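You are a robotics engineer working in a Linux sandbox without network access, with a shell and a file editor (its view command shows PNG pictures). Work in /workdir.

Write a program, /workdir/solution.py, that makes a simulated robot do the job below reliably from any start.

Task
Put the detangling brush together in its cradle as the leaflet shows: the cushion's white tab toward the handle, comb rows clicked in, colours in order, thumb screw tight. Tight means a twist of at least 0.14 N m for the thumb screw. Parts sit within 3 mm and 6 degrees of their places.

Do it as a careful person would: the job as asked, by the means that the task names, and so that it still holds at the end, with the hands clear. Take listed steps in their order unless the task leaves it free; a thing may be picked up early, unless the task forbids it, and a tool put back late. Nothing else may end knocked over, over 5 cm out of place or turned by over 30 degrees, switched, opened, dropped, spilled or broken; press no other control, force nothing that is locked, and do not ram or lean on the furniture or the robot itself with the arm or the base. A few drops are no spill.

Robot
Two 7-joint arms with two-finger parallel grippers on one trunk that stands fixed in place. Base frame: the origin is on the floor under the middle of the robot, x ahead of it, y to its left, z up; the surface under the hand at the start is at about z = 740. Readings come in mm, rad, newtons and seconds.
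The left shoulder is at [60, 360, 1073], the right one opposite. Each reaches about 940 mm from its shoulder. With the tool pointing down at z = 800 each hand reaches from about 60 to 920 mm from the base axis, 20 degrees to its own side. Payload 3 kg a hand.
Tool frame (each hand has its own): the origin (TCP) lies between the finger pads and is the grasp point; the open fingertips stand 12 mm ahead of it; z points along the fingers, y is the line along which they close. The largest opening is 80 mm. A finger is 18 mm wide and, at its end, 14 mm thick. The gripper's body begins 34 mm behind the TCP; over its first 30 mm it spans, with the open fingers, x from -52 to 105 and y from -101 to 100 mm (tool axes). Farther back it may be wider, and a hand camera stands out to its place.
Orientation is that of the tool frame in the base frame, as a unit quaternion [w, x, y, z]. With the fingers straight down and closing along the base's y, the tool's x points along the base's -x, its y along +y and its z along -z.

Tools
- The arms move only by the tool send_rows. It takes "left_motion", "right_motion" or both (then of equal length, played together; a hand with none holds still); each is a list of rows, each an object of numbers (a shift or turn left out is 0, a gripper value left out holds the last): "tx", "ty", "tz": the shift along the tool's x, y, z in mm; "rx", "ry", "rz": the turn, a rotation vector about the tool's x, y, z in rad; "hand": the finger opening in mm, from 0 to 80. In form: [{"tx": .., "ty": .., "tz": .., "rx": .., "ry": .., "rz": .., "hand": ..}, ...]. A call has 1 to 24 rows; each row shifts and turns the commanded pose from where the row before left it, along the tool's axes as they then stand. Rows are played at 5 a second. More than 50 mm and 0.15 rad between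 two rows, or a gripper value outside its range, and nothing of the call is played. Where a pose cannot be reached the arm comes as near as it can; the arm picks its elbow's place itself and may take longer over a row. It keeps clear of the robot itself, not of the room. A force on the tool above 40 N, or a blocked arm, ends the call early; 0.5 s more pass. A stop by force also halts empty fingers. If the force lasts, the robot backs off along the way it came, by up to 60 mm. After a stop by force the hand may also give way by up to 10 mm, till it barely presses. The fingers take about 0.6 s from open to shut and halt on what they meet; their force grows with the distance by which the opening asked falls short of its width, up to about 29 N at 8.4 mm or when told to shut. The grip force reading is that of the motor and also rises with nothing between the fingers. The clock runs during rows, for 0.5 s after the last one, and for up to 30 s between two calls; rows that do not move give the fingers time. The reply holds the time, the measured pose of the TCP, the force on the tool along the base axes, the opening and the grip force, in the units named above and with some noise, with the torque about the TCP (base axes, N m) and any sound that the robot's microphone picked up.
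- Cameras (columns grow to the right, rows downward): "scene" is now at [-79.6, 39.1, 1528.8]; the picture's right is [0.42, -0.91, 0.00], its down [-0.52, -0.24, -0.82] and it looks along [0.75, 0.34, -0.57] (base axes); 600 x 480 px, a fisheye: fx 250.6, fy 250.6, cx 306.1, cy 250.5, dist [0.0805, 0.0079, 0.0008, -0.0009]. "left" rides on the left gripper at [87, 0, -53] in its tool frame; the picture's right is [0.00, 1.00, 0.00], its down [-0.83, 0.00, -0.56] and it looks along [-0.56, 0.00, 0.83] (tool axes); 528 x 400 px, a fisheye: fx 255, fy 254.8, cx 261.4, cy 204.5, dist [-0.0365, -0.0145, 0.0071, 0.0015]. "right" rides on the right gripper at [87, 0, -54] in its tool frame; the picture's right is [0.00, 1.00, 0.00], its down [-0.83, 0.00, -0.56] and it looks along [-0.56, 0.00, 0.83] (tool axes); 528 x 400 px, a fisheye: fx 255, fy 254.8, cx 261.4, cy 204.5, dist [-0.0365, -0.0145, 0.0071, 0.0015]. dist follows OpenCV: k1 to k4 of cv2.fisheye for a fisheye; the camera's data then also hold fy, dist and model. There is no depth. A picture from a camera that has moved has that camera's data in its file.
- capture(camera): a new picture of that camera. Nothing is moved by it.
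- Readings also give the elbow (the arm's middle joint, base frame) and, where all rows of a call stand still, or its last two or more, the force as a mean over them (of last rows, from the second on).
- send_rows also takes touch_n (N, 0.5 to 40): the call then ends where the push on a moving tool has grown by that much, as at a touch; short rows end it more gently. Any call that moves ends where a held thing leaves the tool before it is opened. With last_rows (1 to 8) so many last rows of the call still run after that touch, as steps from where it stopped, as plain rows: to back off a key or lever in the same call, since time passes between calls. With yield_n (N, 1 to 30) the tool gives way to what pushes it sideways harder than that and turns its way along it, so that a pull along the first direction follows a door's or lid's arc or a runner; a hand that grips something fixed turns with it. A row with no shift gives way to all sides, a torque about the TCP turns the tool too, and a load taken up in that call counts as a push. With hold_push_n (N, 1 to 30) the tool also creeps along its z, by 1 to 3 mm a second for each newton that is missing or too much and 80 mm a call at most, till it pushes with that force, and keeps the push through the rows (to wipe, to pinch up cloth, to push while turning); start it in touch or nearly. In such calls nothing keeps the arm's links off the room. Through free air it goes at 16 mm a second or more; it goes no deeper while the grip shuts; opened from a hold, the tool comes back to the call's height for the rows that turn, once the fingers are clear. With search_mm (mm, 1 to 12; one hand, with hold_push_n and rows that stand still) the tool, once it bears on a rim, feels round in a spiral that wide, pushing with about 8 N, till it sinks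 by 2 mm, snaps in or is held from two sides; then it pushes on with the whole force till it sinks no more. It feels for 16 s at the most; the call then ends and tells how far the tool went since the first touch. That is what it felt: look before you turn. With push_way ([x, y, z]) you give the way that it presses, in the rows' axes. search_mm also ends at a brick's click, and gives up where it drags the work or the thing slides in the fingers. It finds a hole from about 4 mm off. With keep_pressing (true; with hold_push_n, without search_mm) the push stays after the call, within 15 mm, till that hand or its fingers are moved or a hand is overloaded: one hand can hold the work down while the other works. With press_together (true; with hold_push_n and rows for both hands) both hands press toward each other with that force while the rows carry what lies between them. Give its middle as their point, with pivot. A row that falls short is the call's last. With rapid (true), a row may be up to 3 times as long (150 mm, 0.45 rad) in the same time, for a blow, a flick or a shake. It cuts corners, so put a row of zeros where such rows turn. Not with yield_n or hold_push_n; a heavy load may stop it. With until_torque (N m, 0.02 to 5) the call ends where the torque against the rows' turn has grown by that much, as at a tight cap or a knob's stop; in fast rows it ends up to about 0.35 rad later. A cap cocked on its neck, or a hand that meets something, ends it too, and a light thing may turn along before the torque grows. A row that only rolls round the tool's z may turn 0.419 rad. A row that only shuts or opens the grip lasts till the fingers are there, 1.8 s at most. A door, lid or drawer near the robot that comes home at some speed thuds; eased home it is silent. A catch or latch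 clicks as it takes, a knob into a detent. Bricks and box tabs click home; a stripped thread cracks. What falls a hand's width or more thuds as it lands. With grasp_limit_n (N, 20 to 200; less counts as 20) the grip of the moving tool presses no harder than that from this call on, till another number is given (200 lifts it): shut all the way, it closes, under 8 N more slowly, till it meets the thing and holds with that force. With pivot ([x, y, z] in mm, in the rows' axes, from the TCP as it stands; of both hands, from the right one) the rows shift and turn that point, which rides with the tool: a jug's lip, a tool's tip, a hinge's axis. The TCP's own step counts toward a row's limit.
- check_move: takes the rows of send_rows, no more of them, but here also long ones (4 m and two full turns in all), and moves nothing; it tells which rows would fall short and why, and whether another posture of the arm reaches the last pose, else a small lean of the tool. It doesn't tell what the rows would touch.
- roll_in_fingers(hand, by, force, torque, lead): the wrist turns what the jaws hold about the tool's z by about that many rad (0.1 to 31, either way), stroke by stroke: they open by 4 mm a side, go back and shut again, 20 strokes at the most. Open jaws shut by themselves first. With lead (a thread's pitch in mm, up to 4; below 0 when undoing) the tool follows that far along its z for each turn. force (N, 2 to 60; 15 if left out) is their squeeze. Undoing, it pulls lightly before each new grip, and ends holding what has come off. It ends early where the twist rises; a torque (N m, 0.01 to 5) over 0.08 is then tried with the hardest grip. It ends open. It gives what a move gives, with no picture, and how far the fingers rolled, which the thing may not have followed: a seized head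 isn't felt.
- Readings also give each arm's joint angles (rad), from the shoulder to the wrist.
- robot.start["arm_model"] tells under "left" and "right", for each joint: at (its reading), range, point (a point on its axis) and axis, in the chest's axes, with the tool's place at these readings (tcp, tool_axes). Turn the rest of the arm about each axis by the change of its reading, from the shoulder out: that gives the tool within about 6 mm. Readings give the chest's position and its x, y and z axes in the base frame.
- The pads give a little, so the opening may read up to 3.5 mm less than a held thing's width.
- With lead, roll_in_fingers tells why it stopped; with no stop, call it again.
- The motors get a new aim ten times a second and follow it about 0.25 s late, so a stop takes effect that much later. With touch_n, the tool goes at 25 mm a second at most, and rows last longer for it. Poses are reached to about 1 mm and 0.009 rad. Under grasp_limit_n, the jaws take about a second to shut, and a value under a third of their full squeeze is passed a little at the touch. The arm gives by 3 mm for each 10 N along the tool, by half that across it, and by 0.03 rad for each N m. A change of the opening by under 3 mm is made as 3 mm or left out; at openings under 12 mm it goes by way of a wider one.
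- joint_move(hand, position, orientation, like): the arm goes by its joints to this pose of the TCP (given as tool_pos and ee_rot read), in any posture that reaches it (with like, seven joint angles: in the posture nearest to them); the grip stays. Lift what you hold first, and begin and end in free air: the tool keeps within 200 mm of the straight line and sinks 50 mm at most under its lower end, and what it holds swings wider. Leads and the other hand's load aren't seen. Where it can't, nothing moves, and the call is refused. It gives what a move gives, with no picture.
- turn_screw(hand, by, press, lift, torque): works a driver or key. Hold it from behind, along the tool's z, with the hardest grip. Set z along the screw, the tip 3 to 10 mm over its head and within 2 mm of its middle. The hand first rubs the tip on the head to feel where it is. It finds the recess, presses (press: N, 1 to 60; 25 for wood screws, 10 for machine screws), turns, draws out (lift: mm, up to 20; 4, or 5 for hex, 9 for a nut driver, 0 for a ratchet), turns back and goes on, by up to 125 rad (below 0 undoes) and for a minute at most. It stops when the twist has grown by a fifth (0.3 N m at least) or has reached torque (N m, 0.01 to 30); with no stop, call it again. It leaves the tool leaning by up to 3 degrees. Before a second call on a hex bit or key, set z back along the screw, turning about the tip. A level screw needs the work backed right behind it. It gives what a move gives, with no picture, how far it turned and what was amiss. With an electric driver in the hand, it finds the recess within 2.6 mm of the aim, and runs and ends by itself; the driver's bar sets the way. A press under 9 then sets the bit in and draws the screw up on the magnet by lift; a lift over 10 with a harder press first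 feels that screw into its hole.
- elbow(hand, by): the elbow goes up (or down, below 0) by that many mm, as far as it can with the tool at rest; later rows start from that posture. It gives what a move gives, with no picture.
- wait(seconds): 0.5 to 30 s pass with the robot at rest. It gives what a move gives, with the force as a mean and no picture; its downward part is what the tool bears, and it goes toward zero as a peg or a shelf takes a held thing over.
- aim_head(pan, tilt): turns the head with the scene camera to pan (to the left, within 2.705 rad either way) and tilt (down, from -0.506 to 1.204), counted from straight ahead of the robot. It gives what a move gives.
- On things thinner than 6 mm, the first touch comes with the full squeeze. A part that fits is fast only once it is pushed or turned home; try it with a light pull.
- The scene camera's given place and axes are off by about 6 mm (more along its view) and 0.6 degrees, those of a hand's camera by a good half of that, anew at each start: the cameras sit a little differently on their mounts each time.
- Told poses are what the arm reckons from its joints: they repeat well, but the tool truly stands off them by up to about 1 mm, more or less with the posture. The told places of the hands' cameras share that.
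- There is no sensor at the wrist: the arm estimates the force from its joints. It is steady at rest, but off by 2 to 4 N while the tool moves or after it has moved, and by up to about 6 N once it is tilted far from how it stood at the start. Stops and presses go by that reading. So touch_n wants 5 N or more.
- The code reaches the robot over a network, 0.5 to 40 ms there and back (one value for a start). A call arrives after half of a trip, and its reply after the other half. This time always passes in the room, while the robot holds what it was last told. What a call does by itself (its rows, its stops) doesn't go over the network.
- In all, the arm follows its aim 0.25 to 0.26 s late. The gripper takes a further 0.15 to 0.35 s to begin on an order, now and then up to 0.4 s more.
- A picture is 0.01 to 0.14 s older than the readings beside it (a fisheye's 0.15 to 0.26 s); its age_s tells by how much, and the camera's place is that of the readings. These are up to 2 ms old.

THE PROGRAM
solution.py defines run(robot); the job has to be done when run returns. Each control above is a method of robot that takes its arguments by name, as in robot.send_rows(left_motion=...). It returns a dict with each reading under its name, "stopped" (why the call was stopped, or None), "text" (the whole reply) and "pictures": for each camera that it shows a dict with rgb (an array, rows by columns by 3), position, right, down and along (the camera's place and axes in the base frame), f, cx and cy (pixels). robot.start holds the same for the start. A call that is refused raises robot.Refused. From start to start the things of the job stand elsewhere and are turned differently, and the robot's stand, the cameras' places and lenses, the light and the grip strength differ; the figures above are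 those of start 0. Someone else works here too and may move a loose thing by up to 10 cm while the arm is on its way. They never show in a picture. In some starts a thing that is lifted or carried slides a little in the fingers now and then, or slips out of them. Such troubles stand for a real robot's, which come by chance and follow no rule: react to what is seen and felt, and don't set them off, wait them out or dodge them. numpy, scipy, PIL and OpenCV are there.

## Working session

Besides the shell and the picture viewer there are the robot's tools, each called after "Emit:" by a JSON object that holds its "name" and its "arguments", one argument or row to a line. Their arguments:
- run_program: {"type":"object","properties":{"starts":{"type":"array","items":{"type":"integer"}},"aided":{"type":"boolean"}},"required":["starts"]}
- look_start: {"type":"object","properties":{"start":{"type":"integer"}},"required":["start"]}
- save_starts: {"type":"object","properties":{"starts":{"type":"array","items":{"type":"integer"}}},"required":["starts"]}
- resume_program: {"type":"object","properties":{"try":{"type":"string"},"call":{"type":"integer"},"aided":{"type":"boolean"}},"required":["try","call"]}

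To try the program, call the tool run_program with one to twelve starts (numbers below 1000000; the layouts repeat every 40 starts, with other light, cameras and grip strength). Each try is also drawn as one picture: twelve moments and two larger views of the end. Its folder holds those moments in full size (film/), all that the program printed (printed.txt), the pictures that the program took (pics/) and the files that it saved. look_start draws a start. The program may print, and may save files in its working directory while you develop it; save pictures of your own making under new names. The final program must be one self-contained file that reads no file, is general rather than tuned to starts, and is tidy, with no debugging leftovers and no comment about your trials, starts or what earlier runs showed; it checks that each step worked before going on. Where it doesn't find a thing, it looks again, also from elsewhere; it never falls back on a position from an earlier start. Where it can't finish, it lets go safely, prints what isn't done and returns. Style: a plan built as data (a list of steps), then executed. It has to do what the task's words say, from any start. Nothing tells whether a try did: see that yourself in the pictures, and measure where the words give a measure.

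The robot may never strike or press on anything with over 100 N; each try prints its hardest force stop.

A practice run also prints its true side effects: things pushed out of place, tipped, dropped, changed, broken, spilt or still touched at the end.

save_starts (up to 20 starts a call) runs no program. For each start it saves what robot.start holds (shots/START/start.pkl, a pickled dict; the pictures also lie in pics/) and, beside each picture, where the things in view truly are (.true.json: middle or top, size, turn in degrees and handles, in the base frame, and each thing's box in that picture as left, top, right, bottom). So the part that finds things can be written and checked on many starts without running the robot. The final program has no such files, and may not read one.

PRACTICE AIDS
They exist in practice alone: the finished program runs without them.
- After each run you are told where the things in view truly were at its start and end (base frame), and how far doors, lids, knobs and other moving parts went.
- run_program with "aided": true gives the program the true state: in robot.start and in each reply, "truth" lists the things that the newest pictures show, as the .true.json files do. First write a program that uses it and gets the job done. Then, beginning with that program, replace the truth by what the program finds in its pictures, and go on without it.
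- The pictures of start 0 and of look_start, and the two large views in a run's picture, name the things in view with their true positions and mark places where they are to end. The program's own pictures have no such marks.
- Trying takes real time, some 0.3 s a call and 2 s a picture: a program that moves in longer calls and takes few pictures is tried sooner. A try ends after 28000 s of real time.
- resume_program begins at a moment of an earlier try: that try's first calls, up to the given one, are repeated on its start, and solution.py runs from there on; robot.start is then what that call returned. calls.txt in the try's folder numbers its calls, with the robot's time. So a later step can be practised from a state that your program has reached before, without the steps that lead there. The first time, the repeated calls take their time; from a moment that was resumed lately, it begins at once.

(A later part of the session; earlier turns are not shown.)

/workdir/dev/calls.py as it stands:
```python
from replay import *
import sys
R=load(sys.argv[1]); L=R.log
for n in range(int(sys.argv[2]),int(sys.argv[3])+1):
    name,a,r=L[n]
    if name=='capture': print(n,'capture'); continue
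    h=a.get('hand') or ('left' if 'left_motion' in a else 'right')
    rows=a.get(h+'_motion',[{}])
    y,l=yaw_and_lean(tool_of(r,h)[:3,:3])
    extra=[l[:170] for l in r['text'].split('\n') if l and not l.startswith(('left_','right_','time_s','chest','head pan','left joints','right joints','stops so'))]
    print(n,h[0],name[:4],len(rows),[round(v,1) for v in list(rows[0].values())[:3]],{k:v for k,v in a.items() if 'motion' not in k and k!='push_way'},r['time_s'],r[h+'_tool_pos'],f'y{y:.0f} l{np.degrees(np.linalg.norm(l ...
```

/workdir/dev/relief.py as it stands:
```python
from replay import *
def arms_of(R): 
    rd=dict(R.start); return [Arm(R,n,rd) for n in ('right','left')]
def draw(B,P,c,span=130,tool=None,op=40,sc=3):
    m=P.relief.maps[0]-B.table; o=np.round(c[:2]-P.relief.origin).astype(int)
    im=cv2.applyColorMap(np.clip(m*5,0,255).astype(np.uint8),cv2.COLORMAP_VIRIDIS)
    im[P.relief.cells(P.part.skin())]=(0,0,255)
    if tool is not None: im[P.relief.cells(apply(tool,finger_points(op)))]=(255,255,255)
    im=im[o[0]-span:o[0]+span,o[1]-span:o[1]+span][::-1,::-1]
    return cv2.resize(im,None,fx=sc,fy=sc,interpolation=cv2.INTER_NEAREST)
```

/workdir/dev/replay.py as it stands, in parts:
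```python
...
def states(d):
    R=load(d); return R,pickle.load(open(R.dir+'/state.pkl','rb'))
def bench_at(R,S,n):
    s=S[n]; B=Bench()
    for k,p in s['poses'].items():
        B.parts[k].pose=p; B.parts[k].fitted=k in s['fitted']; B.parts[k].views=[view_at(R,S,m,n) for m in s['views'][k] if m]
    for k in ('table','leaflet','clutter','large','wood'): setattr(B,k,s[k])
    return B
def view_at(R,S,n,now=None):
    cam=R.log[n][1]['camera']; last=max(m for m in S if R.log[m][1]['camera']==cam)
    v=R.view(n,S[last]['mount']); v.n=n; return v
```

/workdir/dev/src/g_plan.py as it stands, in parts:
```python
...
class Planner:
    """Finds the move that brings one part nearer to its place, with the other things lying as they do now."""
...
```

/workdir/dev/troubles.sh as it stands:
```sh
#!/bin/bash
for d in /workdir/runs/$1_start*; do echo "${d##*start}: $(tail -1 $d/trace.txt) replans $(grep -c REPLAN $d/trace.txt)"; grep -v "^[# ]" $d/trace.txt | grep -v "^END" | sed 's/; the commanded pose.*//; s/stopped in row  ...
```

Emit:
{"name": "run_program", "arguments": {
  "starts": [10,24,25,26,27,28,29,30,31,32,33,34],
  "aided": true
}}

```text
start 10: the program ran to its end; ended at 1222 s after 645 calls; force stops 0; side effects: none; picture: runs/021_start10/film.png
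truly, at the start (base frame, mm): brush cushion middle [787.0, -78.0, 746.0], turned -104.0 degrees; brush frame middle [665.0, 30.0, 744.0], turned 1.0 degrees; red comb row middle [630.0, 39.0, 747.0], turned -97.0 degrees; orange comb row middle [484.0, -172.0, 744.0], turned -37.0 degrees; yellow comb row middle [773.0, 64.0, 744.0], turned -158.0 degrees; green comb row middle [465.0, -100.0, 744.0], turned -40.0 degrees; blue comb row middle [648.0, 91.0, 744.0], turned -44.0 degrees; thumb screw middle [603.0, -363.0, 751.0], turned 173.0 degrees; hair towel middle [702.0, 239.0, 761.0], its own corners [[778.0, 315.0, 743.0], [710.0, 258.0, 743.0], [563.0, 293.0, 778.0], [666.0, 116.0, 746.0]], 28% lying open; brush back middle [591.0, -188.0, 755.0], turned -90.0 degrees; mini blender base middle [739.0, 447.0, 782.0], turned -90.0 degrees; thumb nut middle [566.0, -472.0, 747.0], turned -90.0 degrees; thumb nut middle [626.0, -472.0, 747.0], turned -90.0 degrees; crank middle [723.0, -464.0, 759.0], turned -5.0 degrees
truly, at the end (base frame, mm): brush cushion middle [591.0, -134.0, 763.0], turned -90.0 degrees; brush frame middle [592.0, -144.0, 766.0], turned -90.0 degrees; red comb row middle [591.0, -100.0, 777.0], turned -89.0 degrees; orange comb row middle [591.0, -116.0, 777.0], turned -91.0 degrees; yellow comb row middle [591.0, -132.0, 777.0], turned -89.0 degrees; green comb row middle [591.0, -148.0, 777.0], turned -90.0 degrees; blue comb row middle [591.0, -164.0, 777.0], turned -89.0 degrees; thumb screw middle [591.0, -196.0, 769.0], turned -45.0 degrees; thumb nut middle [566.0, -472.0, 747.0], turned -90.0 degrees; thumb nut middle [626.0, -472.0, 747.0], turned -90.0 degrees; mill stand middle [631.0, -602.0, 810.0], turned -90.0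 degrees
TIGHT 1 troubles

start 24: the program ran to its end; ended at 1195 s after 654 calls; force stops 0; side effects: none; picture: runs/021_start24/film.png
truly, at the start (base frame, mm): brush cushion middle [501.0, 42.0, 746.0], turned -69.0 degrees; brush frame middle [797.0, 162.0, 744.0], turned 114.0 degrees; red comb row middle [710.0, -121.0, 744.0], turned -38.0 degrees; orange comb row middle [816.0, -224.0, 744.0], turned -67.0 degrees; yellow comb row middle [705.0, -201.0, 744.0], turned -126.0 degrees; green comb row middle [780.0, -149.0, 744.0], turned -157.0 degrees; blue comb row middle [679.0, 206.0, 744.0], turned -165.0 degrees; thumb screw middle [761.0, -5.0, 755.0], turned 159.0 degrees; thumb nut middle [616.0, -322.0, 747.0], turned -90.0 degrees; thumb nut middle [676.0, -322.0, 747.0], turned -90.0 degrees; brush back middle [641.0, -38.0, 755.0], turned -90.0 degrees; crank middle [773.0, -313.0, 759.0], turned -5.0 degrees; mill stand middle [681.0, -452.0, 810.0], turned -90.0 degrees; hair towel middle [751.0, 389.0, 761.0], its own corners [[828.0, 465.0, 743.0], [760.0, 408.0, 743.0], [613.0, 443.0, 778.0], [716.0, 267.0, 746.0]], 28% lying open; bridge bar middle [796.0, -452.0, 745.0], turned -87.0 degrees
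truly, at the end (base frame, mm): brush cushion middle [641.0, 17.0, 763.0], turned -90.0 degrees; brush frame middle [640.0, 7.0, 766.0], turned -90.0 degrees; red comb row middle [640.0, 51.0, 777.0], turned -89.0 degrees; orange comb row middle [641.0, 35.0, 777.0], turned -90.0 degrees; yellow comb row middle [641.0, 19.0, 777.0], turned -90.0 degrees; green comb row middle [641.0, 3.0, 777.0], turned -90.0 degrees; blue comb row middle [641.0, -13.0, 777.0], turned -90.0 degrees; thumb screw middle [641.0, -45.0, 769.0], turned -116.0 degrees; thumb nut middle [616.0, -322.0, 747.0], turned -90.0 degrees; coarse sieve middle [616.0, -602.0, 753.0], turned -90.0 degrees; mill stand middle [681.0, -452.0, 810.0], turned -90.0 degrees
TIGHT 2 troubles

start 25: the program ran to its end; ended at 1129 s after 608 calls; force stops 0; side effects: none; picture: runs/021_start25/film.png
truly, at the start (base frame, mm): brush cushion middle [409.0, 97.0, 746.0], turned -79.0 degrees; brush frame middle [725.0, 241.0, 744.0], turned -16.0 degrees; red comb row middle [789.0, 18.0, 744.0], turned 78.0 degrees; orange comb row middle [684.0, 205.0, 747.0], turned -65.0 degrees; yellow comb row middle [585.0, -205.0, 744.0], turned -57.0 degrees; green comb row middle [667.0, -119.0, 744.0], turned -75.0 degrees; blue comb row middle [761.0, 154.0, 744.0], turned -10.0 degrees; thumb screw middle [751.0, -91.0, 751.0], turned -81.0 degrees; thumb nut middle [566.0, -272.0, 747.0], turned -90.0 degrees; thumb nut middle [626.0, -272.0, 747.0], turned -90.0 degrees; hair towel middle [701.0, 439.0, 761.0], its own corners [[778.0, 515.0, 743.0], [710.0, 458.0, 743.0], [563.0, 493.0, 778.0], [666.0, 317.0, 746.0]], 28% lying open; crank middle [723.0, -263.0, 759.0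], turned -5.0 degrees; mill stand middle [631.0, -402.0, 810.0], turned -90.0 degrees; brush back middle [591.0, 12.0, 755.0], turned -90.0 degrees; bridge bar middle [746.0, -402.0, 745.0], turned -87.0 degrees; leaflet middle [933.0, 68.0, 873.0], turned -90.0 degrees
truly, at the end (base frame, mm): brush cushion middle [590.0, 67.0, 763.0], turned -89.0 degrees; brush frame middle [591.0, 57.0, 766.0], turned -90.0 degrees; red comb row middle [590.0, 101.0, 777.0], turned -88.0 degrees; orange comb row middle [590.0, 85.0, 777.0], turned -89.0 degrees; yellow comb row middle [590.0, 69.0, 777.0], turned -89.0 degrees; green comb row middle [591.0, 53.0, 777.0], turned -89.0 degrees; blue comb row middle [590.0, 37.0, 777.0], turned -90.0 degrees; thumb screw middle [591.0, 5.0, 769.0], turned -96.0 degrees; coarse sieve middle [566.0, -552.0, 753.0], turned -90.0 degrees; mill stand middle [631.0, -402.0, 810.0], turned -90.0 degrees; thumb nut middle [566.0, -272.0, 747.0], turned -90.0 degrees; fine sieve middle [656.0, -552.0, 753.0], turned -90.0 degrees; thumb nut middle [626.0, -272.0, 747.0], turned -90.0 degrees
TIGHT 2 troubles

start 26: the program ran to its end; ended at 1122 s after 581 calls; force stops 0; side effects: none; picture: runs/021_start26/film.png
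truly, at the start (base frame, mm): brush cushion middle [478.0, 80.0, 746.0], turned -159.0 degrees; brush frame middle [739.0, 89.0, 744.0], turned -18.0 degrees; red comb row middle [676.0, -356.0, 744.0], turned 101.0 degrees; orange comb row middle [784.0, -84.0, 744.0], turned -9.0 degrees; yellow comb row middle [447.0, -97.0, 744.0], turned 140.0 degrees; green comb row middle [777.0, -244.0, 744.0], turned 19.0 degrees; blue comb row middle [733.0, 88.0, 744.0], turned -115.0 degrees; thumb screw middle [794.0, 0.0, 751.0], turned -162.0 degrees; hair towel middle [702.0, 289.0, 761.0], its own corners [[778.0, 365.0, 743.0], [710.0, 308.0, 743.0], [563.0, 343.0, 778.0], [666.0, 167.0, 746.0]], 28% lying open; thumb nut middle [566.0, -422.0, 747.0], turned -90.0 degrees; thumb nut middle [626.0, -422.0, 747.0], turned -90.0 degrees; brush back middle [591.0, -138.0, 755.0], turned -90.0 degrees; crank middle [723.0, -413.0, 759.0], turned -5.0 degrees; mill stand middle [631.0, -552.0, 810.0], turned -90.0 degrees; leaflet middle [931.0, -59.0, 873.0], turned -90.0 degrees; bridge bar middle [746.0, -552.0, 745.0], turned -87.0 degrees
truly, at the end (base frame, mm): brush cushion middle [591.0, -83.0, 763.0], turned -89.0 degrees; brush frame middle [592.0, -93.0, 766.0], turned -89.0 degrees; red comb row middle [591.0, -49.0, 777.0], turned -89.0 degrees; orange comb row middle [591.0, -65.0, 777.0], turned -89.0 degrees; yellow comb row middle [591.0, -81.0, 777.0], turned -89.0 degrees; green comb row middle [591.0, -97.0, 777.0], turned -89.0 degrees; blue comb row middle [591.0, -113.0, 777.0], turned -89.0 degrees; thumb screw middle [591.0, -145.0, 769.0], turned -97.0 degrees; thumb nut middle [566.0, -422.0, 747.0], turned -90.0 degrees; thumb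 nut middle [626.0, -422.0, 747.0], turned -90.0 degrees; mill stand middle [631.0, -552.0, 810.0], turned -90.0 degrees
TIGHT 0 troubles

start 27: the program ran to its end; ended at 1223 s after 656 calls; force stops 0; side effects: none; picture: runs/021_start27/film.png
truly, at the start (base frame, mm): brush cushion middle [426.0, -27.0, 746.0], turned 107.0 degrees; brush frame middle [656.0, 55.0, 744.0], turned 5.0 degrees; red comb row middle [688.0, -339.0, 744.0], turned 160.0 degrees; orange comb row middle [740.0, 22.0, 744.0], turned -154.0 degrees; yellow comb row middle [526.0, -15.0, 744.0], turned -6.0 degrees; green comb row middle [698.0, -408.0, 744.0], turned 17.0 degrees; blue comb row middle [668.0, -109.0, 745.0], turned 161.0 degrees; thumb screw middle [766.0, -91.0, 751.0], turned -91.0 degrees; hair towel middle [702.0, 239.0, 761.0], its own corners [[778.0, 315.0, 743.0], [710.0, 258.0, 743.0], [563.0, 293.0, 778.0], [666.0, 117.0, 746.0]], 28% lying open; brush back middle [591.0, -188.0, 755.0], turned -90.0 degrees; thumb nut middle [566.0, -472.0, 747.0], turned -90.0 degrees; thumb nut middle [626.0, -472.0, 747.0], turned -90.0 degrees
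truly, at the end (base frame, mm): brush cushion middle [591.0, -133.0, 763.0], turned -90.0 degrees; brush frame middle [591.0, -144.0, 766.0], turned -90.0 degrees; red comb row middle [591.0, -99.0, 777.0], turned -88.0 degrees; orange comb row middle [591.0, -115.0, 777.0], turned 91.0 degrees; yellow comb row middle [591.0, -131.0, 777.0], turned -90.0 degrees; green comb row middle [591.0, -147.0, 777.0], turned -89.0 degrees; blue comb row middle [591.0, -163.0, 777.0], turned -90.0 degrees; thumb screw middle [591.0, -195.0, 769.0], turned -127.0 degrees; thumb nut middle [566.0, -472.0, 747.0], turned -90.0 degrees; thumb nut middle [626.0, -472.0, 747.0], turned -90.0 degrees; mill stand middle [631.0, -602.0, 810.0], turned -90.0 degrees
TIGHT 3 troubles

start 28: the program ran to its end; ended at 1080 s after 572 calls; force stops 0; side effects: none; picture: runs/021_start28/film.png
truly, at the start (base frame, mm): brush cushion middle [592.0, 239.0, 746.0], turned -98.0 degrees; brush frame middle [706.0, 249.0, 744.0], turned -17.0 degrees; red comb row middle [786.0, 125.0, 744.0], turned 71.0 degrees; orange comb row middle [802.0, 22.0, 744.0], turned -106.0 degrees; yellow comb row middle [741.0, -18.0, 748.0], turned 64.0 degrees; green comb row middle [501.0, 48.0, 744.0], turned -65.0 degrees; blue comb row middle [741.0, -163.0, 744.0], turned 51.0 degrees; thumb screw middle [723.0, -102.0, 751.0], turned 70.0 degrees; thumb nut middle [626.0, -272.0, 747.0], turned -90.0 degrees; thumb nut middle [566.0, -272.0, 747.0], turned -90.0 degrees; crank middle [723.0, -263.0, 759.0], turned -5.0 degrees; brush back middle [591.0, 12.0, 755.0], turned -90.0 degrees; mill stand middle [631.0, -402.0, 810.0], turned -90.0 degrees; bridge bar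 middle [746.0, -402.0, 745.0], turned -87.0 degrees; hair towel middle [701.0, 439.0, 761.0], its own corners [[778.0, 515.0, 743.0], [710.0, 458.0, 743.0], [563.0, 493.0, 778.0], [666.0, 317.0, 746.0]], 28% lying open; leaflet middle [933.0, 68.0, 873.0], turned -90.0 degrees
truly, at the end (base frame, mm): brush cushion middle [590.0, 66.0, 763.0], turned -89.0 degrees; brush frame middle [590.0, 56.0, 766.0], turned -90.0 degrees; red comb row middle [590.0, 100.0, 777.0], turned -90.0 degrees; orange comb row middle [590.0, 84.0, 777.0], turned -90.0 degrees; yellow comb row middle [590.0, 68.0, 777.0], turned -89.0 degrees; green comb row middle [590.0, 52.0, 777.0], turned -89.0 degrees; blue comb row middle [591.0, 36.0, 777.0], turned -89.0 degrees; thumb screw middle [591.0, 4.0, 769.0], turned -118.0 degrees; coarse sieve middle [566.0, -552.0, 753.0], turned -90.0 degrees; mill stand middle [631.0, -402.0, 810.0], turned -90.0 degrees; thumb nut middle [566.0, -272.0, 747.0], turned -90.0 degrees; fine sieve middle [656.0, -552.0, 753.0], turned -90.0 degrees; thumb nut middle [626.0, -272.0, 747.0], turned -90.0 degrees
TIGHT 0 troubles

start 29: the program ran to its end; ended at 1153 s after 596 calls; force stops 0; side effects: none; picture: runs/021_start29/film.png
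truly, at the start (base frame, mm): brush cushion middle [477.0, 108.0, 746.0], turned -146.0 degrees; brush frame middle [645.0, 96.0, 744.0], turned 6.0 degrees; red comb row middle [543.0, -236.0, 744.0], turned 23.0 degrees; orange comb row middle [698.0, -244.0, 744.0], turned -165.0 degrees; yellow comb row middle [782.0, -274.0, 744.0], turned 43.0 degrees; green comb row middle [772.0, 138.0, 744.0], turned -62.0 degrees; blue comb row middle [785.0, 29.0, 744.0], turned -7.0 degrees; thumb screw middle [586.0, -321.0, 751.0], turned 33.0 degrees; thumb nut middle [566.0, -372.0, 747.0], turned -90.0 degrees; thumb nut middle [626.0, -372.0, 747.0], turned -90.0 degrees; hair towel middle [701.0, 339.0, 761.0], its own corners [[778.0, 415.0, 743.0], [710.0, 358.0, 743.0], [563.0, 393.0, 778.0], [666.0, 217.0, 746.0]], 28% lying open; crank middle [723.0, -363.0, 759.0], turned -5.0 degrees; brush back middle [591.0, -88.0, 755.0], turned -90.0 degrees; mill stand middle [631.0, -502.0, 810.0], turned -90.0 degrees; bridge bar middle [746.0, -502.0, 745.0], turned -87.0 degrees
truly, at the end (base frame, mm): brush cushion middle [591.0, -33.0, 763.0], turned -90.0 degrees; brush frame middle [591.0, -43.0, 766.0], turned -90.0 degrees; red comb row middle [591.0, 1.0, 777.0], turned -89.0 degrees; orange comb row middle [591.0, -15.0, 777.0], turned -90.0 degrees; yellow comb row middle [591.0, -31.0, 777.0], turned -91.0 degrees; green comb row middle [591.0, -47.0, 777.0], turned -89.0 degrees; blue comb row middle [591.0, -63.0, 777.0], turned -90.0 degrees; thumb screw middle [591.0, -95.0, 769.0], turned -89.0 degrees; thumb nut middle [566.0, -372.0, 747.0], turned -90.0 degrees; mill stand middle [631.0, -502.0, 810.0], turned -90.0 degrees; thumb nut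 middle [626.0, -372.0, 747.0], turned -90.0 degrees; coarse sieve middle [566.0, -652.0, 753.0], turned -90.0 degrees
TIGHT 0 troubles

start 30: the program ran to its end; ended at 1131 s after 590 calls; force stops 0; side effects: none; picture: runs/021_start30/film.png
truly, at the start (base frame, mm): brush cushion middle [484.0, 56.0, 746.0], turned -90.0 degrees; brush frame middle [576.0, 247.0, 744.0], turned 15.0 degrees; red comb row middle [702.0, 136.0, 745.0], turned 115.0 degrees; orange comb row middle [780.0, 88.0, 744.0], turned 110.0 degrees; yellow comb row middle [733.0, 272.0, 744.0], turned -23.0 degrees; green comb row middle [733.0, -148.0, 744.0], turned -19.0 degrees; blue comb row middle [592.0, -158.0, 744.0], turned -5.0 degrees; thumb screw middle [662.0, 13.0, 751.0], turned 27.0 degrees; thumb nut middle [566.0, -272.0, 747.0], turned -90.0 degrees; thumb nut middle [626.0, -272.0, 747.0], turned -90.0 degrees; hair towel middle [701.0, 439.0, 761.0], its own corners [[778.0, 515.0, 743.0], [710.0, 458.0, 743.0], [563.0, 493.0, 778.0], [666.0, 317.0, 746.0]], 28% lying open; brush back middle [591.0, 12.0, 755.0], turned -90.0 degrees; crank middle [723.0, -263.0, 759.0], turned -5.0 degrees; mill stand middle [631.0, -402.0, 810.0], turned -90.0 degrees; bridge bar middle [746.0, -402.0, 745.0], turned -87.0 degrees
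truly, at the end (base frame, mm): brush cushion middle [591.0, 66.0, 763.0], turned -90.0 degrees; brush frame middle [591.0, 56.0, 766.0], turned -90.0 degrees; red comb row middle [591.0, 101.0, 777.0], turned -90.0 degrees; orange comb row middle [591.0, 85.0, 777.0], turned -90.0 degrees; yellow comb row middle [591.0, 69.0, 777.0], turned -90.0 degrees; green comb row middle [591.0, 53.0, 777.0], turned -90.0 degrees; blue comb row middle [591.0, 37.0, 777.0], turned -90.0 degrees; thumb screw middle [591.0, 5.0, 769.0], turned -94.0 degrees; coarse sieve middle [566.0, -552.0, 753.0], turned -90.0 degrees; mill stand middle [631.0, -402.0, 810.0], turned -90.0 degrees; thumb nut middle [566.0, -272.0, 747.0], turned -90.0 degrees; fine sieve middle [656.0, -552.0, 753.0], turned -90.0 degrees; thumb nut middle [626.0, -272.0, 747.0], turned -90.0 degrees
TIGHT 0 troubles

start 31: the program ran to its end; ended at 1127 s after 591 calls; force stops 0; side effects: none; picture: runs/021_start31/film.png
truly, at the start (base frame, mm): brush cushion middle [393.0, 85.0, 746.0], turned -30.0 degrees; brush frame middle [717.0, 151.0, 744.0], turned -7.0 degrees; red comb row middle [582.0, -211.0, 744.0], turned 123.0 degrees; orange comb row middle [623.0, 195.0, 744.0], turned -178.0 degrees; yellow comb row middle [762.0, -41.0, 744.0], turned -150.0 degrees; green comb row middle [535.0, 224.0, 744.0], turned 110.0 degrees; blue comb row middle [661.0, -96.0, 744.0], turned -128.0 degrees; thumb screw middle [761.0, -134.0, 751.0], turned -52.0 degrees; thumb nut middle [626.0, -322.0, 747.0], turned -90.0 degrees; thumb nut middle [566.0, -322.0, 747.0], turned -90.0 degrees; crank middle [723.0, -314.0, 759.0], turned -5.0 degrees; mill stand middle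 [631.0, -452.0, 810.0], turned -90.0 degrees; brush back middle [591.0, -38.0, 755.0], turned -90.0 degrees; bridge bar middle [746.0, -452.0, 745.0], turned -87.0 degrees; hair towel middle [702.0, 389.0, 761.0], its own corners [[778.0, 465.0, 743.0], [710.0, 408.0, 743.0], [563.0, 443.0, 778.0], [666.0, 266.0, 746.0]], 28% lying open; leaflet middle [916.0, -10.0, 873.0], turned -92.0 degrees
truly, at the end (base frame, mm): brush cushion middle [590.0, 16.0, 763.0], turned -90.0 degrees; brush frame middle [591.0, 6.0, 766.0], turned -90.0 degrees; red comb row middle [590.0, 51.0, 777.0], turned -90.0 degrees; orange comb row middle [590.0, 35.0, 777.0], turned -90.0 degrees; yellow comb row middle [590.0, 19.0, 777.0], turned -90.0 degrees; green comb row middle [590.0, 3.0, 777.0], turned -90.0 degrees; blue comb row middle [591.0, -13.0, 777.0], turned -89.0 degrees; thumb screw middle [591.0, -46.0, 769.0], turned -75.0 degrees; thumb nut middle [566.0, -322.0, 747.0], turned -90.0 degrees; coarse sieve middle [566.0, -602.0, 753.0], turned -90.0 degrees; mill stand middle [631.0, -452.0, 810.0], turned -90.0 degrees; thumb nut middle [626.0, -322.0, 747.0], turned -90.0 degrees
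TIGHT 0 troubles

start 32: the program ran to its end; ended at 1130 s after 584 calls; force stops 0; side effects: none; picture: runs/021_start32/film.png
truly, at the start (base frame, mm): brush cushion middle [666.0, 62.0, 746.0], turned 172.0 degrees; brush frame middle [806.0, 5.0, 744.0], turned 105.0 degrees; red comb row middle [722.0, -411.0, 744.0], turned -94.0 degrees; orange comb row middle [709.0, -224.0, 744.0], turned -23.0 degrees; yellow comb row middle [556.0, -33.0, 744.0], turned -156.0 degrees; green comb row middle [646.0, -43.0, 747.0], turned 106.0 degrees; blue comb row middle [798.0, -106.0, 747.0], turned 0.0 degrees; thumb screw middle [776.0, -335.0, 751.0], turned -61.0 degrees; thumb nut middle [616.0, -472.0, 747.0], turned -90.0 degrees; hair towel middle [752.0, 239.0, 761.0], its own corners [[828.0, 315.0, 743.0], [760.0, 258.0, 743.0], [613.0, 293.0, 778.0], [716.0, 117.0, 746.0]], 28% lying open; thumb nut middle [676.0, -472.0, 747.0], turned -90.0 degrees; brush back middle [641.0, -188.0, 755.0], turned -90.0 degrees; mill stand middle [681.0, -602.0, 810.0], turned -90.0 degrees; crank middle [773.0, -463.0, 759.0], turned -5.0 degrees; mini blender base middle [789.0, 447.0, 782.0], turned -90.0 degrees
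truly, at the end (base frame, mm): brush cushion middle [640.0, -134.0, 763.0], turned -90.0 degrees; brush frame middle [640.0, -143.0, 766.0], turned -90.0 degrees; red comb row middle [640.0, -100.0, 777.0], turned -90.0 degrees; orange comb row middle [640.0, -115.0, 777.0], turned -90.0 degrees; yellow comb row middle [640.0, -131.0, 777.0], turned -89.0 degrees; green comb row middle [641.0, -147.0, 777.0], turned -89.0 degrees; blue comb row middle [641.0, -163.0, 777.0], turned -89.0 degrees; thumb screw middle [641.0, -196.0, 769.0], turned -117.0 degrees; thumb nut middle [616.0, -472.0, 747.0], turned -90.0 degrees; thumb nut middle [676.0, -472.0, 747.0], turned -90.0 degrees
TIGHT 0 troubles

start 33: the program ran to its end; ended at 458 s after 273 calls; force stops 0; side effects: none; picture: runs/021_start33/film.png
truly, at the start (base frame, mm): brush cushion middle [509.0, -102.0, 746.0], turned 59.0 degrees; brush frame middle [803.0, 11.0, 744.0], turned 105.0 degrees; red comb row middle [567.0, 1.0, 744.0], turned 57.0 degrees; orange comb row middle [657.0, -385.0, 744.0], turned 19.0 degrees; yellow comb row middle [819.0, -200.0, 744.0], turned 178.0 degrees; green comb row middle [712.0, 39.0, 744.0], turned -122.0 degrees; blue comb row middle [740.0, -373.0, 744.0], turned -64.0 degrees; thumb screw middle [712.0, -313.0, 751.0], turned -108.0 degrees; thumb nut middle [616.0, -472.0, 747.0], turned -90.0 degrees; brush back middle [641.0, -188.0, 755.0], turned -90.0 degrees; hair towel middle [752.0, 239.0, 761.0], its own corners [[828.0, 315.0, 743.0], [760.0, 258.0, 743.0], [613.0, 293.0, 778.0], [716.0, 116.0, 746.0]], 28% lying open; thumb nut middle [676.0, -472.0, 747.0], turned -90.0 degrees
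truly, at the end (base frame, mm): brush cushion middle [642.0, -133.0, 763.0], turned -90.0 degrees; brush frame middle [803.0, 11.0, 744.0], turned 105.0 degrees; red comb row middle [642.0, -99.0, 777.0], turned -90.0 degrees; orange comb row middle [657.0, -385.0, 744.0], turned 19.0 degrees; yellow comb row middle [819.0, -200.0, 744.0], turned 178.0 degrees; green comb row middle [712.0, 39.0, 744.0], turned -122.0 degrees; blue comb row middle [492.0, 28.0, 744.0], turned -91.0 degrees; thumb screw middle [454.0, -111.0, 751.0], turned 0.0 degrees; thumb nut middle [616.0, -472.0, 747.0], turned -90.0 degrees; thumb nut middle [676.0, -472.0, 747.0], turned -90.0 degrees
FAILED 7 troubles

start 34: the program ran to its end; ended at 1134 s after 587 calls; force stops 0; side effects: none; picture: runs/021_start34/film.png
truly, at the start (base frame, mm): brush cushion middle [550.0, 178.0, 746.0], turned 162.0 degrees; brush frame middle [729.0, 135.0, 744.0], turned -13.0 degrees; red comb row middle [644.0, 218.0, 744.0], turned -23.0 degrees; orange comb row middle [697.0, -271.0, 744.0], turned 161.0 degrees; yellow comb row middle [816.0, -165.0, 744.0], turned 164.0 degrees; green comb row middle [716.0, 9.0, 744.0], turned -91.0 degrees; blue comb row middle [556.0, -29.0, 744.0], turned 117.0 degrees; thumb screw middle [717.0, -192.0, 751.0], turned -65.0 degrees; thumb nut middle [676.0, -322.0, 747.0], turned -90.0 degrees; thumb nut middle [616.0, -322.0, 747.0], turned -90.0 degrees; brush back middle [641.0, -38.0, 755.0], turned -90.0 degrees; crank middle [773.0, -313.0, 759.0], turned -5.0 degrees; mill stand middle [681.0, -452.0, 810.0], turned -90.0 degrees; bridge bar middle [796.0, -452.0, 745.0], turned -87.0 degrees; hair towel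 middle [751.0, 389.0, 761.0], its own corners [[828.0, 465.0, 743.0], [760.0, 408.0, 743.0], [613.0, 443.0, 778.0], [716.0, 267.0, 746.0]], 28% lying open; leaflet middle [983.0, 18.0, 873.0], turned -90.0 degrees
truly, at the end (base frame, mm): brush cushion middle [641.0, 17.0, 763.0], turned -89.0 degrees; brush frame middle [642.0, 6.0, 766.0], turned -89.0 degrees; red comb row middle [641.0, 51.0, 777.0], turned -90.0 degrees; orange comb row middle [641.0, 35.0, 777.0], turned -89.0 degrees; yellow comb row middle [641.0, 19.0, 777.0], turned -90.0 degrees; green comb row middle [641.0, 3.0, 777.0], turned -90.0 degrees; blue comb row middle [641.0, -13.0, 777.0], turned -89.0 degrees; thumb screw middle [641.0, -45.0, 769.0], turned -115.0 degrees; thumb nut middle [616.0, -322.0, 747.0], turned -90.0 degrees; coarse sieve middle [616.0, -602.0, 753.0], turned -90.0 degrees; mill stand middle [681.0, -452.0, 810.0], turned -90.0 degrees
TIGHT 0 troubles
```

```bash
cd /workdir; dev/troubles.sh 021; grep -n "drag\|shift" runs/021_start10/trace.txt | head; grep -n -A6 "approach drag" runs/021_start10/trace.txt | cut -c1-220; tail -30 runs/021_start33/trace.txt | cut -c1-200
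```

```text
10: END calls 645 t 1222 cpu 119 replans 2
   1 click the blue comb row in: the fingers met something at the blue row
24: END calls 654 t 1195 cpu 148 replans 29
   2 set the thumb screw in its hole: the thumb screw did not get to its place
25: END calls 608 t 1129 cpu 108 replans 1
   1 click the red comb row in: the right arm was stopped: the held thing left the tool
   1 click the yellow comb row in: the right arm was stopped: the held thing left the tool
26: END calls 581 t 1122 cpu 95 replans 0
27: END calls 656 t 1223 cpu 120 replans 1
   1 click the orange comb row in: the right arm was stopped: the held thing left the tool
   1 click the blue comb row in: the right arm was stopped: the held thing left the tool
   1 set the thumb screw in its hole: the right arm was stopped: the held thing left the tool
28: END calls 572 t 1080 cpu 95 replans 1
29: END calls 596 t 1153 cpu 92 replans 2
30: END calls 590 t 1132 cpu 94 replans 0
31: END calls 591 t 1127 cpu 99 replans 2
32: END calls 584 t 1130 cpu 96 replans 1
33: END calls 273 t 458 cpu 89 replans 0
   6 click the orange comb row in: there is no room to take the orange row
   1 Not done
34: END calls 587 t 1134 cpu 92 replans 0
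16:#78 t122 approach shift right w56 m5.0 lean 0 frame [665.8  29.4 744.6] r0/0 ov 0.70 sup 0.76 nv3 err [ 0.8 -0.6  0.6] ttilt 0
19:#103 t181 approach shift left w36.5 m5.0 lean 0 yellow row [773.4  64.4 744.7] r0/0 ov 0.96 sup 0.75 nv3 err [0.4 0.4 0.7] ttilt 90
21:#122 t232 approach drag right w0 m5.0 lean 10 cushion [788.3 -78.9 746.7] r0/0 ov 0.80 sup 0.86 nv2 err [ 1.3 -0.9  0.7] ttilt 0
25:#140 t267 approach shift right w41 m5.0 lean 20 cushion [765.6   7.4 746.7] r0/0 ov 0.86 sup 0.91 nv2 err [ 0.6 -0.6  0.7] ttilt 0
36:#185 t329 approach shift right w36.5 m5.0 lean 0 red row [628.5  36.8 744.7] r0/0 ov 0.93 sup 0.98 nv3 err [ 0.5 -0.2  0.7] ttilt 90
48:#245 t419 approach shift right w36.5 m5.0 lean 10 orange row [ 485.1 -172.2  744.7] r0/0 ov 0.92 sup 0.85 nv3 err [ 1.1 -0.2  0.7] ttilt 90
69:#348 t566 approach shift right w36.5 m5.0 lean 0 green row [ 465.7 -100.1  744.7] r0/0 ov 0.96 sup 0.81 nv3 err [ 0.7 -0.1  0.7] ttilt 90
81:#411 t658 approach shift right w36.5 m5.0 lean 0 blue row [647.1  91.2 744.7] r0/0 ov 0.87 sup 0.79 nv1 err [-0.9  0.2  0.7] ttilt 90
85:#431 t699 approach shift right w36.5 m5.0 lean 0 blue row [647.4  91.3 744.7] r0/0 ov 0.86 sup 0.76 nv2 err [-0.6  0.3  0.7] ttilt 90
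105:#527 t843 approach shift right w21.2 m5.0 lean 0 thumb screw [ 602.9 -362.6  751. ] r0/0 ov 0.77 sup 0.42 nv3 err [-0.1  0.4 -0. ] ttilt 90
21:#122 t232 approach drag right w0 m5.0 lean 10 cushion [788.3 -78.9 746.7] r0/0 ov 0.80 sup 0.86 nv2 err [ 1.3 -0.9  0.7] ttilt 0
22-      #131 send_rows {'touch_n': 6.0} [788.5, -80.8, 766.1] F [-1.0, 1.9, 1.0] op 0.0 ['stopped in row 10 (right hand): TOUCH']
23-      #132 send_rows {'hold_push_n': 8} [765.6, 8.2, 766.0] F [-0.1, -6.7, 7.7] op 0.0 []
24-   #140 inspect -> cushion [765.6   7.4 746.7] r0/0 ov 0.86 sup 0.91 nv2 err [ 0.6 -0.6  0.7] ttilt 0
25-#140 t267 approach shift right w41 m5.0 lean 20 cushion [765.6   7.4 746.7] r0/0 ov 0.86 sup 0.91 nv2 err [ 0.6 -0.6  0.7] ttilt 0
26-   #147 pick -> op 38.2
27-#153 t290 approach fit right w41 m5.0 lean 0 cushion [ 421.8 -302.6  746.8] r0/0  err [-0.2 -0.6  0.8] ttilt 0
      #181 send_rows {'touch_n': 6.0} [642.3, -101.3, 784.9] F [0.2, -1.5, 0.4] op 35.9 ['stopped in row 16 (right hand): TOUCH']
      #182 send_rows {'hold_push_n': 24.0} [642.2, -100.9, 782.9] F [-8.6, -5.3, 24.0] op 35.9 ['heard: snap']
   #187 sits -> True red row [642.4 -99.2 776.6] r1/0  err [ 0.4 -0.2 -0.4] ttilt 0
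   #195 inspect -> orange row [ 657.6 -385.1  744.3] r0/0 ov 0.76 sup 0.70 nv2 err [ 0.6 -0.1  0.3] ttilt 90
   #201 inspect -> blue row [ 741.  -373.2  744.3] r0/0 ov 0.87 sup 0.88 nv3 err [ 1.  -0.2  0.3] ttilt 90
#201 t318 approach shift right w36.5 m5.0 lean 0 blue row [ 741.  -373.2  744.3] r0/0 ov 0.87 sup 0.88 nv3 err [ 1.  -0.2  0.3] ttilt 90
   #209 pick -> op 36.2
      #213 send_rows {'touch_n': 6.0} [491.8, 24.1, 753.1] F [-1.2, 0.2, 0.2] op 36.2 ['stopped in row 14 (right hand): TOUCH']
   #222 inspect -> thumb screw [ 712.6 -313.6  750.6] r0/0 ov 0.56 sup 0.60 nv2 err [ 0.6 -0.6 -0.4] ttilt 90
#222 t359 approach shift right w12 m5.0 lean 0 thumb screw [ 712.6 -313.6  750.6] r0/0 ov 0.56 sup 0.60 nv2 err [ 0.6 -0.6 -0.4] ttilt 90
   #229 pick -> op 11.6
click the orange comb row in: there is no room to take the orange row
#235 t385 recover op 19.4 held False
   #242 inspect -> orange row [ 657.6 -385.   744.3] r0/0 ov 0.75 sup 0.58 nv3 err [ 0.6 -0.   0.3] ttilt 90
click the orange comb row in: there is no room to take the orange row
#242 t397 recover op 79.7 held False
   #249 inspect -> orange row [ 657.5 -385.1  744.3] r0/0 ov 0.77 sup 0.65 nv3 err [ 0.5 -0.1  0.3] ttilt 90
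click the orange comb row in: there is no room to take the orange row
#249 t410 recover op 79.7 held False
   #256 inspect -> orange row [ 657.6 -385.2  744.3] r0/0 ov 0.78 sup 0.71 nv3 err [ 0.6 -0.2  0.3] ttilt 90
click the orange comb row in: there is no room to take the orange row
#256 t424 recover op 79.7 held False
   #263 inspect -> orange row [ 657.6 -385.2  744.3] r0/0 ov 0.78 sup 0.69 nv3 err [ 0.6 -0.2  0.3] ttilt 90
click the orange comb row in: there is no room to take the orange row
#263 t437 recover op 79.7 held False
   #270 inspect -> orange row [ 657.4 -384.6  744.3] r0/0 ov 0.77 sup 0.70 nv1 err [0.4 0.4 0.3] ttilt 90
click the orange comb row in: there is no room to take the orange row
#270 t450 recover op 79.7 held False
Not done: click the orange comb row in; click the yellow comb row in; click the green comb row in; click the blue comb row in; lay the frame on; set the thumb screw in its hole; tighten the thumb scre
END calls 273 t 458 cpu 89
```

```bash
cd /workdir; grep -n "thumb screw" runs/021_start24/trace.txt | cut -c1-170 | sed -n '1,12p;55,70p'; sed -n 79,87p runs/021_start10/trace.txt | cut -c1-200; ./py - <<'E'
from relief import *
R,S=states('021_start33'); n=max(S); B=bench_at(R,S,n); arms=arms_of(R); p=B.parts['orange row']
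P=Planner(B,arms,p)
im=draw(B,P,p.middle,100)
v=view_at(R,S,n)
a=np.clip(v.rgb[...,::-1],0,255).astype(np.uint8); a=cv2.resize(a,(792,600))
cv2.imwrite('pics/m.png',np.hstack([im,a]))
E
```

```text
13:     thumb screw [761.8  -7.  750.5] r0/0 ov 0.89 sup 0.72 nv3 err [ 0.8 -2.  -4.5] ttilt 90
94:   #463 inspect -> thumb screw [759.8  -5.3 754.6] r0/4 ov 0.79 sup 0.78 nv3 err [-1.2 -0.3 -0.4] ttilt 90
95:#463 t714 approach shift right w21.2 m5.0 lean 0 thumb screw [759.8  -5.3 754.6] r0/4 ov 0.79 sup 0.78 nv3 err [-1.2 -0.3 -0.4] ttilt 90
96:   #466 approach -> REPLAN thumb screw [761.7  -2.6 751.8] r0/2 ov 0.86 sup 0.78 nv1 err [ 0.7  2.4 -3.2] ttilt 90
97:#466 t719 approach shift right w12 m5.0 lean 10 thumb screw [761.7  -2.6 751.8] r0/2 ov 0.86 sup 0.78 nv1 err [ 0.7  2.4 -3.2] ttilt 90
98:   #469 approach -> REPLAN thumb screw [759.8  -5.7 754.7] r0/3 ov 0.89 sup 0.69 nv2 err [-1.2 -0.7 -0.3] ttilt 90
99:#469 t725 approach shift right w12 m5.0 lean 3 thumb screw [759.8  -5.7 754.7] r0/3 ov 0.89 sup 0.69 nv2 err [-1.2 -0.7 -0.3] ttilt 90
100:   #472 approach -> REPLAN thumb screw [758.3  -5.  753.3] r0/2 ov 0.86 sup 0.75 nv3 err [-2.7 -0.  -1.7] ttilt 90
101:#472 t728 approach shift right w12 m5.0 lean 2 thumb screw [758.3  -5.  753.3] r0/2 ov 0.86 sup 0.75 nv3 err [-2.7 -0.  -1.7] ttilt 90
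102:   #475 approach -> REPLAN thumb screw [756.5  -4.8 750.5] r0/4 ov 0.93 sup 0.68 nv3 err [-4.5  0.2 -4.5] ttilt 90
103:#475 t732 approach shift right w12 m5.0 lean 4 thumb screw [756.5  -4.8 750.5] r0/4 ov 0.93 sup 0.68 nv3 err [-4.5  0.2 -4.5] ttilt 90
104:   #478 approach -> REPLAN thumb screw [758.8  -5.  753.9] r0/0 ov 0.90 sup 0.63 nv3 err [-2.2 -0.  -1.1] ttilt 90
148:   #544 approach -> REPLAN thumb screw [758.2  -4.5 753. ] r0/0 ov 0.88 sup 0.66 nv3 err [-2.8  0.5 -2. ] ttilt 90
149:#544 t822 approach shift right w12 m5.0 lean 0 thumb screw [758.2  -4.5 753. ] r0/0 ov 0.88 sup 0.66 nv3 err [-2.8  0.5 -2. ] ttilt 90
150:   #547 approach -> REPLAN thumb screw [757.7  -4.5 752.5] r0/5 ov 0.90 sup 0.62 nv3 err [-3.3  0.5 -2.5] ttilt 90
151:set the thumb screw in its hole: the thumb screw did not get to its place
153:#548 t828 approach shift right w12 m5.0 lean 5 thumb screw [757.7  -4.5 752.5] r0/5 ov 0.90 sup 0.62 nv3 err [-3.3  0.5 -2.5] ttilt 90
154:   #551 approach -> REPLAN thumb screw [758.3  -4.6 753. ] r0/0 ov 0.87 sup 0.61 nv3 err [-2.7  0.4 -2. ] ttilt 90
155:#551 t830 approach shift right w12 m5.0 lean 0 thumb screw [758.3  -4.6 753. ] r0/0 ov 0.87 sup 0.61 nv3 err [-2.7  0.4 -2. ] ttilt 90
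158:#564 t853 approach fit right w21.2 m5.0 lean 55 thumb screw [ 470.8 -111.4  750.5] r0/0  err [-2.2 -0.4 -0.5] ttilt 90
164:   #587 sits -> True thumb screw [640.3 -43.7 774.2] r0/90  err [-0.7  1.3  1.2] ttilt 0
166:   #591 screw_gap -> 3.5 thumb screw [638.8 -44.6 771.7] r0/90  err [-2.2  0.4 -1.3] ttilt 0
169:   #652 screw_gap -> -2.0 thumb screw [638.8 -44.9 766.2] r0/90  err [-2.2  0.1 -2.8] ttilt 0
   #400 sits -> True green row [ 592.1 -147.5  776.8] r1/0  err [ 0.1 -0.5 -0.2] ttilt 0
   #411 inspect -> blue row [647.1  91.2 744.7] r0/0 ov 0.87 sup 0.79 nv1 err [-0.9  0.2  0.7] ttilt 90
#411 t658 approach shift right w36.5 m5.0 lean 0 blue row [647.1  91.2 744.7] r0/0 ov 0.87 sup 0.79 nv1 err [-0.9  0.2  0.7] ttilt 90
click the blue comb row in: the fingers met something at the blue row
#421 t681 recover op 44.9 held False
   #431 inspect -> blue row [647.4  91.3 744.7] r0/0 ov 0.86 sup 0.76 nv2 err [-0.6  0.3  0.7] ttilt 90
#431 t699 approach shift right w36.5 m5.0 lean 0 blue row [647.4  91.3 744.7] r0/0 ov 0.86 sup 0.76 nv2 err [-0.6  0.3  0.7] ttilt 90
   #442 pick -> op 35.9
#449 t739 approach tip right w36.5 m5.0 lean 51 blue row [ 422.  -261.8  744.7] r0/0  err [-0.  -0.8  0.7] ttilt 90
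```

View /workdir/pics/m.png

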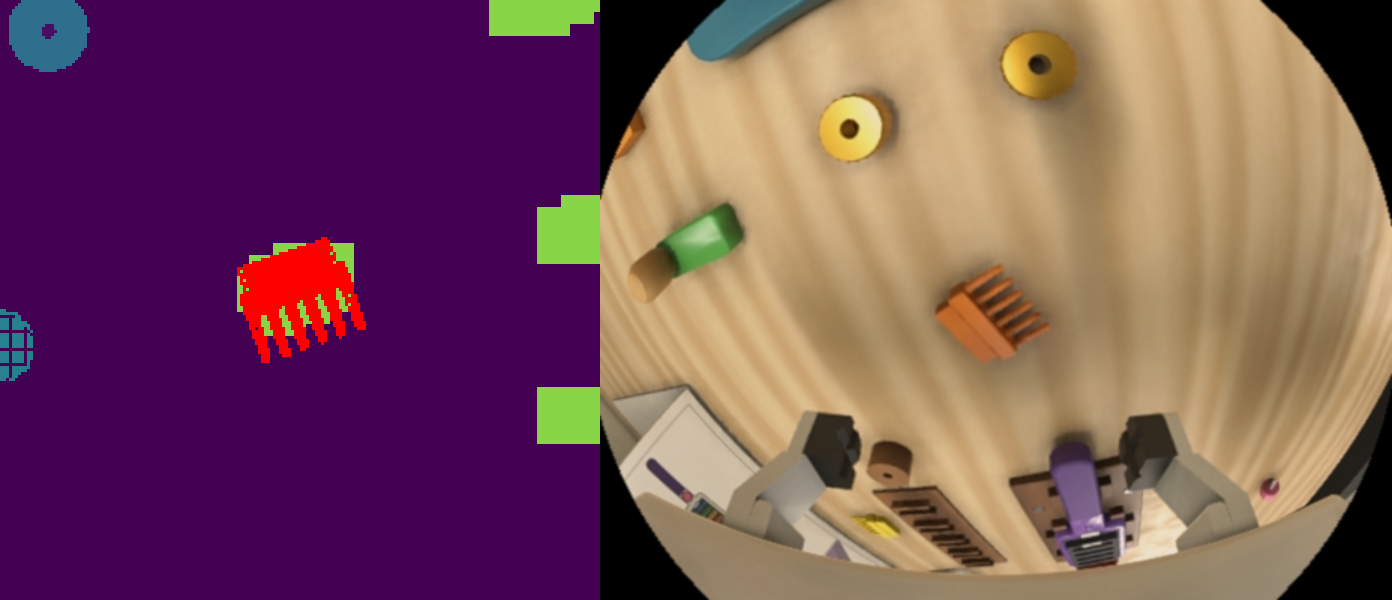

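```bash
cd /workdir; ./py dev/calls.py 021_start10 412 422 | cut -c1-330
```

```text
412 l send 1 [0.0, 0.0, -29.8] {} 661.0 [647.9, 91.7, 900.3] y-100 l0 [-1.2, 2.0, 0.1] 80.0  
413 l send 14 [21.7, -25.2, -10.7] {} 664.3 [350.1, 449.8, 1050.2] y-0 l0 [-0.3, 1.8, 0.6] 80.0  
414 r send 19 [-15.7, 28.3, 8.8] {} 668.8 [648.2, 88.0, 882.6] y136 l1 [-0.4, -0.7, 1.1] 44.9  
415 r send 3 [0.0] {} 669.9 [648.4, 88.6, 883.6] y136 l1 [-0.3, -1.2, 0.5] 44.9  
416 r send 20 [0.1, -0.1, 5.0] {'touch_n': 8.0} 674.4 [650.1, 89.0, 783.9] y136 l0 [0.7, -1.5, 1.6] 44.9  
417 r send 2 [0.0] {} 675.3 [650.2, 88.9, 784.0] y136 l0 [0.6, -1.5, 1.5] 44.9  
418 capture
419 r send 1 [0.8, -0.0, 4.0] {} 677.6 [650.8, 87.6, 779.6] y136 l0 [-0.8, -0.9, 2.1] 44.9  
420 r send 7 [-0.0, -0.0, 2.8] {'touch_n': 6.0} 679.6 [651.2, 87.3, 759.8] y136 l0 [0.7, 0.4, -1.2] 44.9  
421 r send 6 [-0.0, -0.0, 1.0] {'touch_n': 6.0} 681.3 [651.1, 88.3, 755.6] y136 l0 [0.2, -1.4, 0.8] 44.9  
422 r send 3 [0.0, -0.0, -8.3] {} 682.4 [651.1, 88.2, 778.4] y136 l0 [0.5, -1.3, 1.0] 44.9  
```

```bash
cd /workdir; sed -n 5,20p runs/021_start33/trace.txt | cut -c1-200; grep -c LOST runs/0{19,20,21}_start*/trace.txt | grep -v ":0" | tr '\n' ' '; for f in runs/0{19,20,21}_start*/trace.txt; do sed -n 5,14p $f | grep "^     [a-z]" | awk -v f=$f '/LOST/{print f, $0; next} {match($0,/err \[[^]]*\]/); s=substr($0,RSTART+5,RLENGTH-6); split(s,a," "); if (a[1]^2+a[2]^2>64) print f, $0}'; done | cut -c1-170
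```

```text
   #63 survey -> table 740.20 back [ 641.2 -132.1  740.2] mounts [array([ 0.4, -0.9, -2.1]), array([-2.6,  2.8, -2.3])]
     cushion [ 509.3 -102.2  746.3] r0/0 ov 0.84 sup 0.97 nv3 err [ 0.3 -0.2  0.3] ttilt 0
     red row [567.4   1.1 744.3] r0/0 ov 0.80 sup 0.51 nv3 err [0.4 0.1 0.3] ttilt 90
     orange row LOST true [657.0, -385.0, 744.0]
     yellow row [ 820.  -199.4  744.3] r0/0 ov 0.93 sup 0.59 nv3 err [1.  0.6 0.3] ttilt 90
     green row [711.5  39.8 744.3] r0/0 ov 0.83 sup 0.55 nv3 err [-0.5  0.8  0.3] ttilt 90
     blue row [ 742.3 -375.8  744.3] r0/0 ov 0.60 sup 0.25 nv3 err [ 2.3 -2.8  0.3] ttilt 90
     frame [802.7  12.  744.2] r0/0 ov 0.70 sup 0.85 nv3 err [-0.3  1.   0.2] ttilt 0
     thumb screw [ 713.5 -313.4  750.6] r0/0 ov 0.66 sup 0.62 nv3 err [ 1.5 -0.4 -0.4] ttilt 90
#63 t78 seek orange row
   #81 seek -> orange row [ 659.1 -383.9  744.3] r0/0 ov 0.72 sup 0.65 nv2 err [2.1 1.1 0.3] ttilt 90
   #89 inspect -> cushion [ 509.1 -101.8  746.4] r0/0 ov 0.95 sup 0.93 nv3 err [0.1 0.2 0.4] ttilt 0
#89 t136 approach shift right w41 m5.0 lean 0 cushion [ 509.1 -101.8  746.4] r0/0 ov 0.95 sup 0.93 nv3 err [0.1 0.2 0.4] ttilt 0
   #96 pick -> op 38.3
      #100 send_rows {'touch_n': 6.0} [450.1, -260.5, 759.0] F [-0.5, -0.4, -0.1] op 38.3 ['stopped in row 14 (right hand): TOUCH']
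#102 t159 approach fit right w41 m5.0 lean 0 cushion [ 451.2 -262.1  746.4] r0/0  err [-0.8 -0.1  0.4] ttilt 0
runs/020_start18/trace.txt:2 runs/021_start10/trace.txt:1 runs/021_start33/trace.txt:1 runs/019_start13/trace.txt      thumb screw [ 795.1 -104.1  750.8] r0/0 ov 0.54 sup 0.40 nv3 err [17.1  6.9 -0.2] ttilt 90
runs/019_start7/trace.txt      thumb screw [823.6 -51.4 750.7] r0/0 ov 0.64 sup 0.45 nv3 err [13.6  6.6 -0.3] ttilt 90
runs/019_start9/trace.txt      red row [ 755.3 -163.3  756.7] r1/0 ov 0.71 sup 0.34 nv1 err [-12.7  -4.3  12.7] ttilt 90
runs/020_start20/trace.txt      thumb screw [ 692.6 -351.8  750.7] r0/0 ov 0.67 sup 0.38 nv3 err [-11.4   7.2  -0.3] ttilt 90
runs/020_start21/trace.txt      thumb screw [646.8 -42.9 750.5] r0/0 ov 0.69 sup 0.50 nv3 err [ -7.2 -12.9  -0.5] ttilt 90
runs/020_start23/trace.txt      thumb screw [772.9  -3.5 750.6] r0/0 ov 0.61 sup 0.41 nv3 err [-15.1  -3.5  -0.4] ttilt 90
runs/020_start7/trace.txt      thumb screw [823.4 -51.8 750.9] r0/0 ov 0.65 sup 0.47 nv3 err [13.4  6.2 -0.1] ttilt 90
runs/021_start26/trace.txt      thumb screw [804.4  10.3 750.5] r0/0 ov 0.54 sup 0.33 nv3 err [10.4 10.3 -0.5] ttilt 90
runs/021_start33/trace.txt      orange row LOST true [657.0, -385.0, 744.0]
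runs/021_start34/trace.txt      thumb screw [ 710.  -179.7  750.7] r0/0 ov 0.61 sup 0.34 nv3 err [-7.  12.3 -0.3] ttilt 90
```

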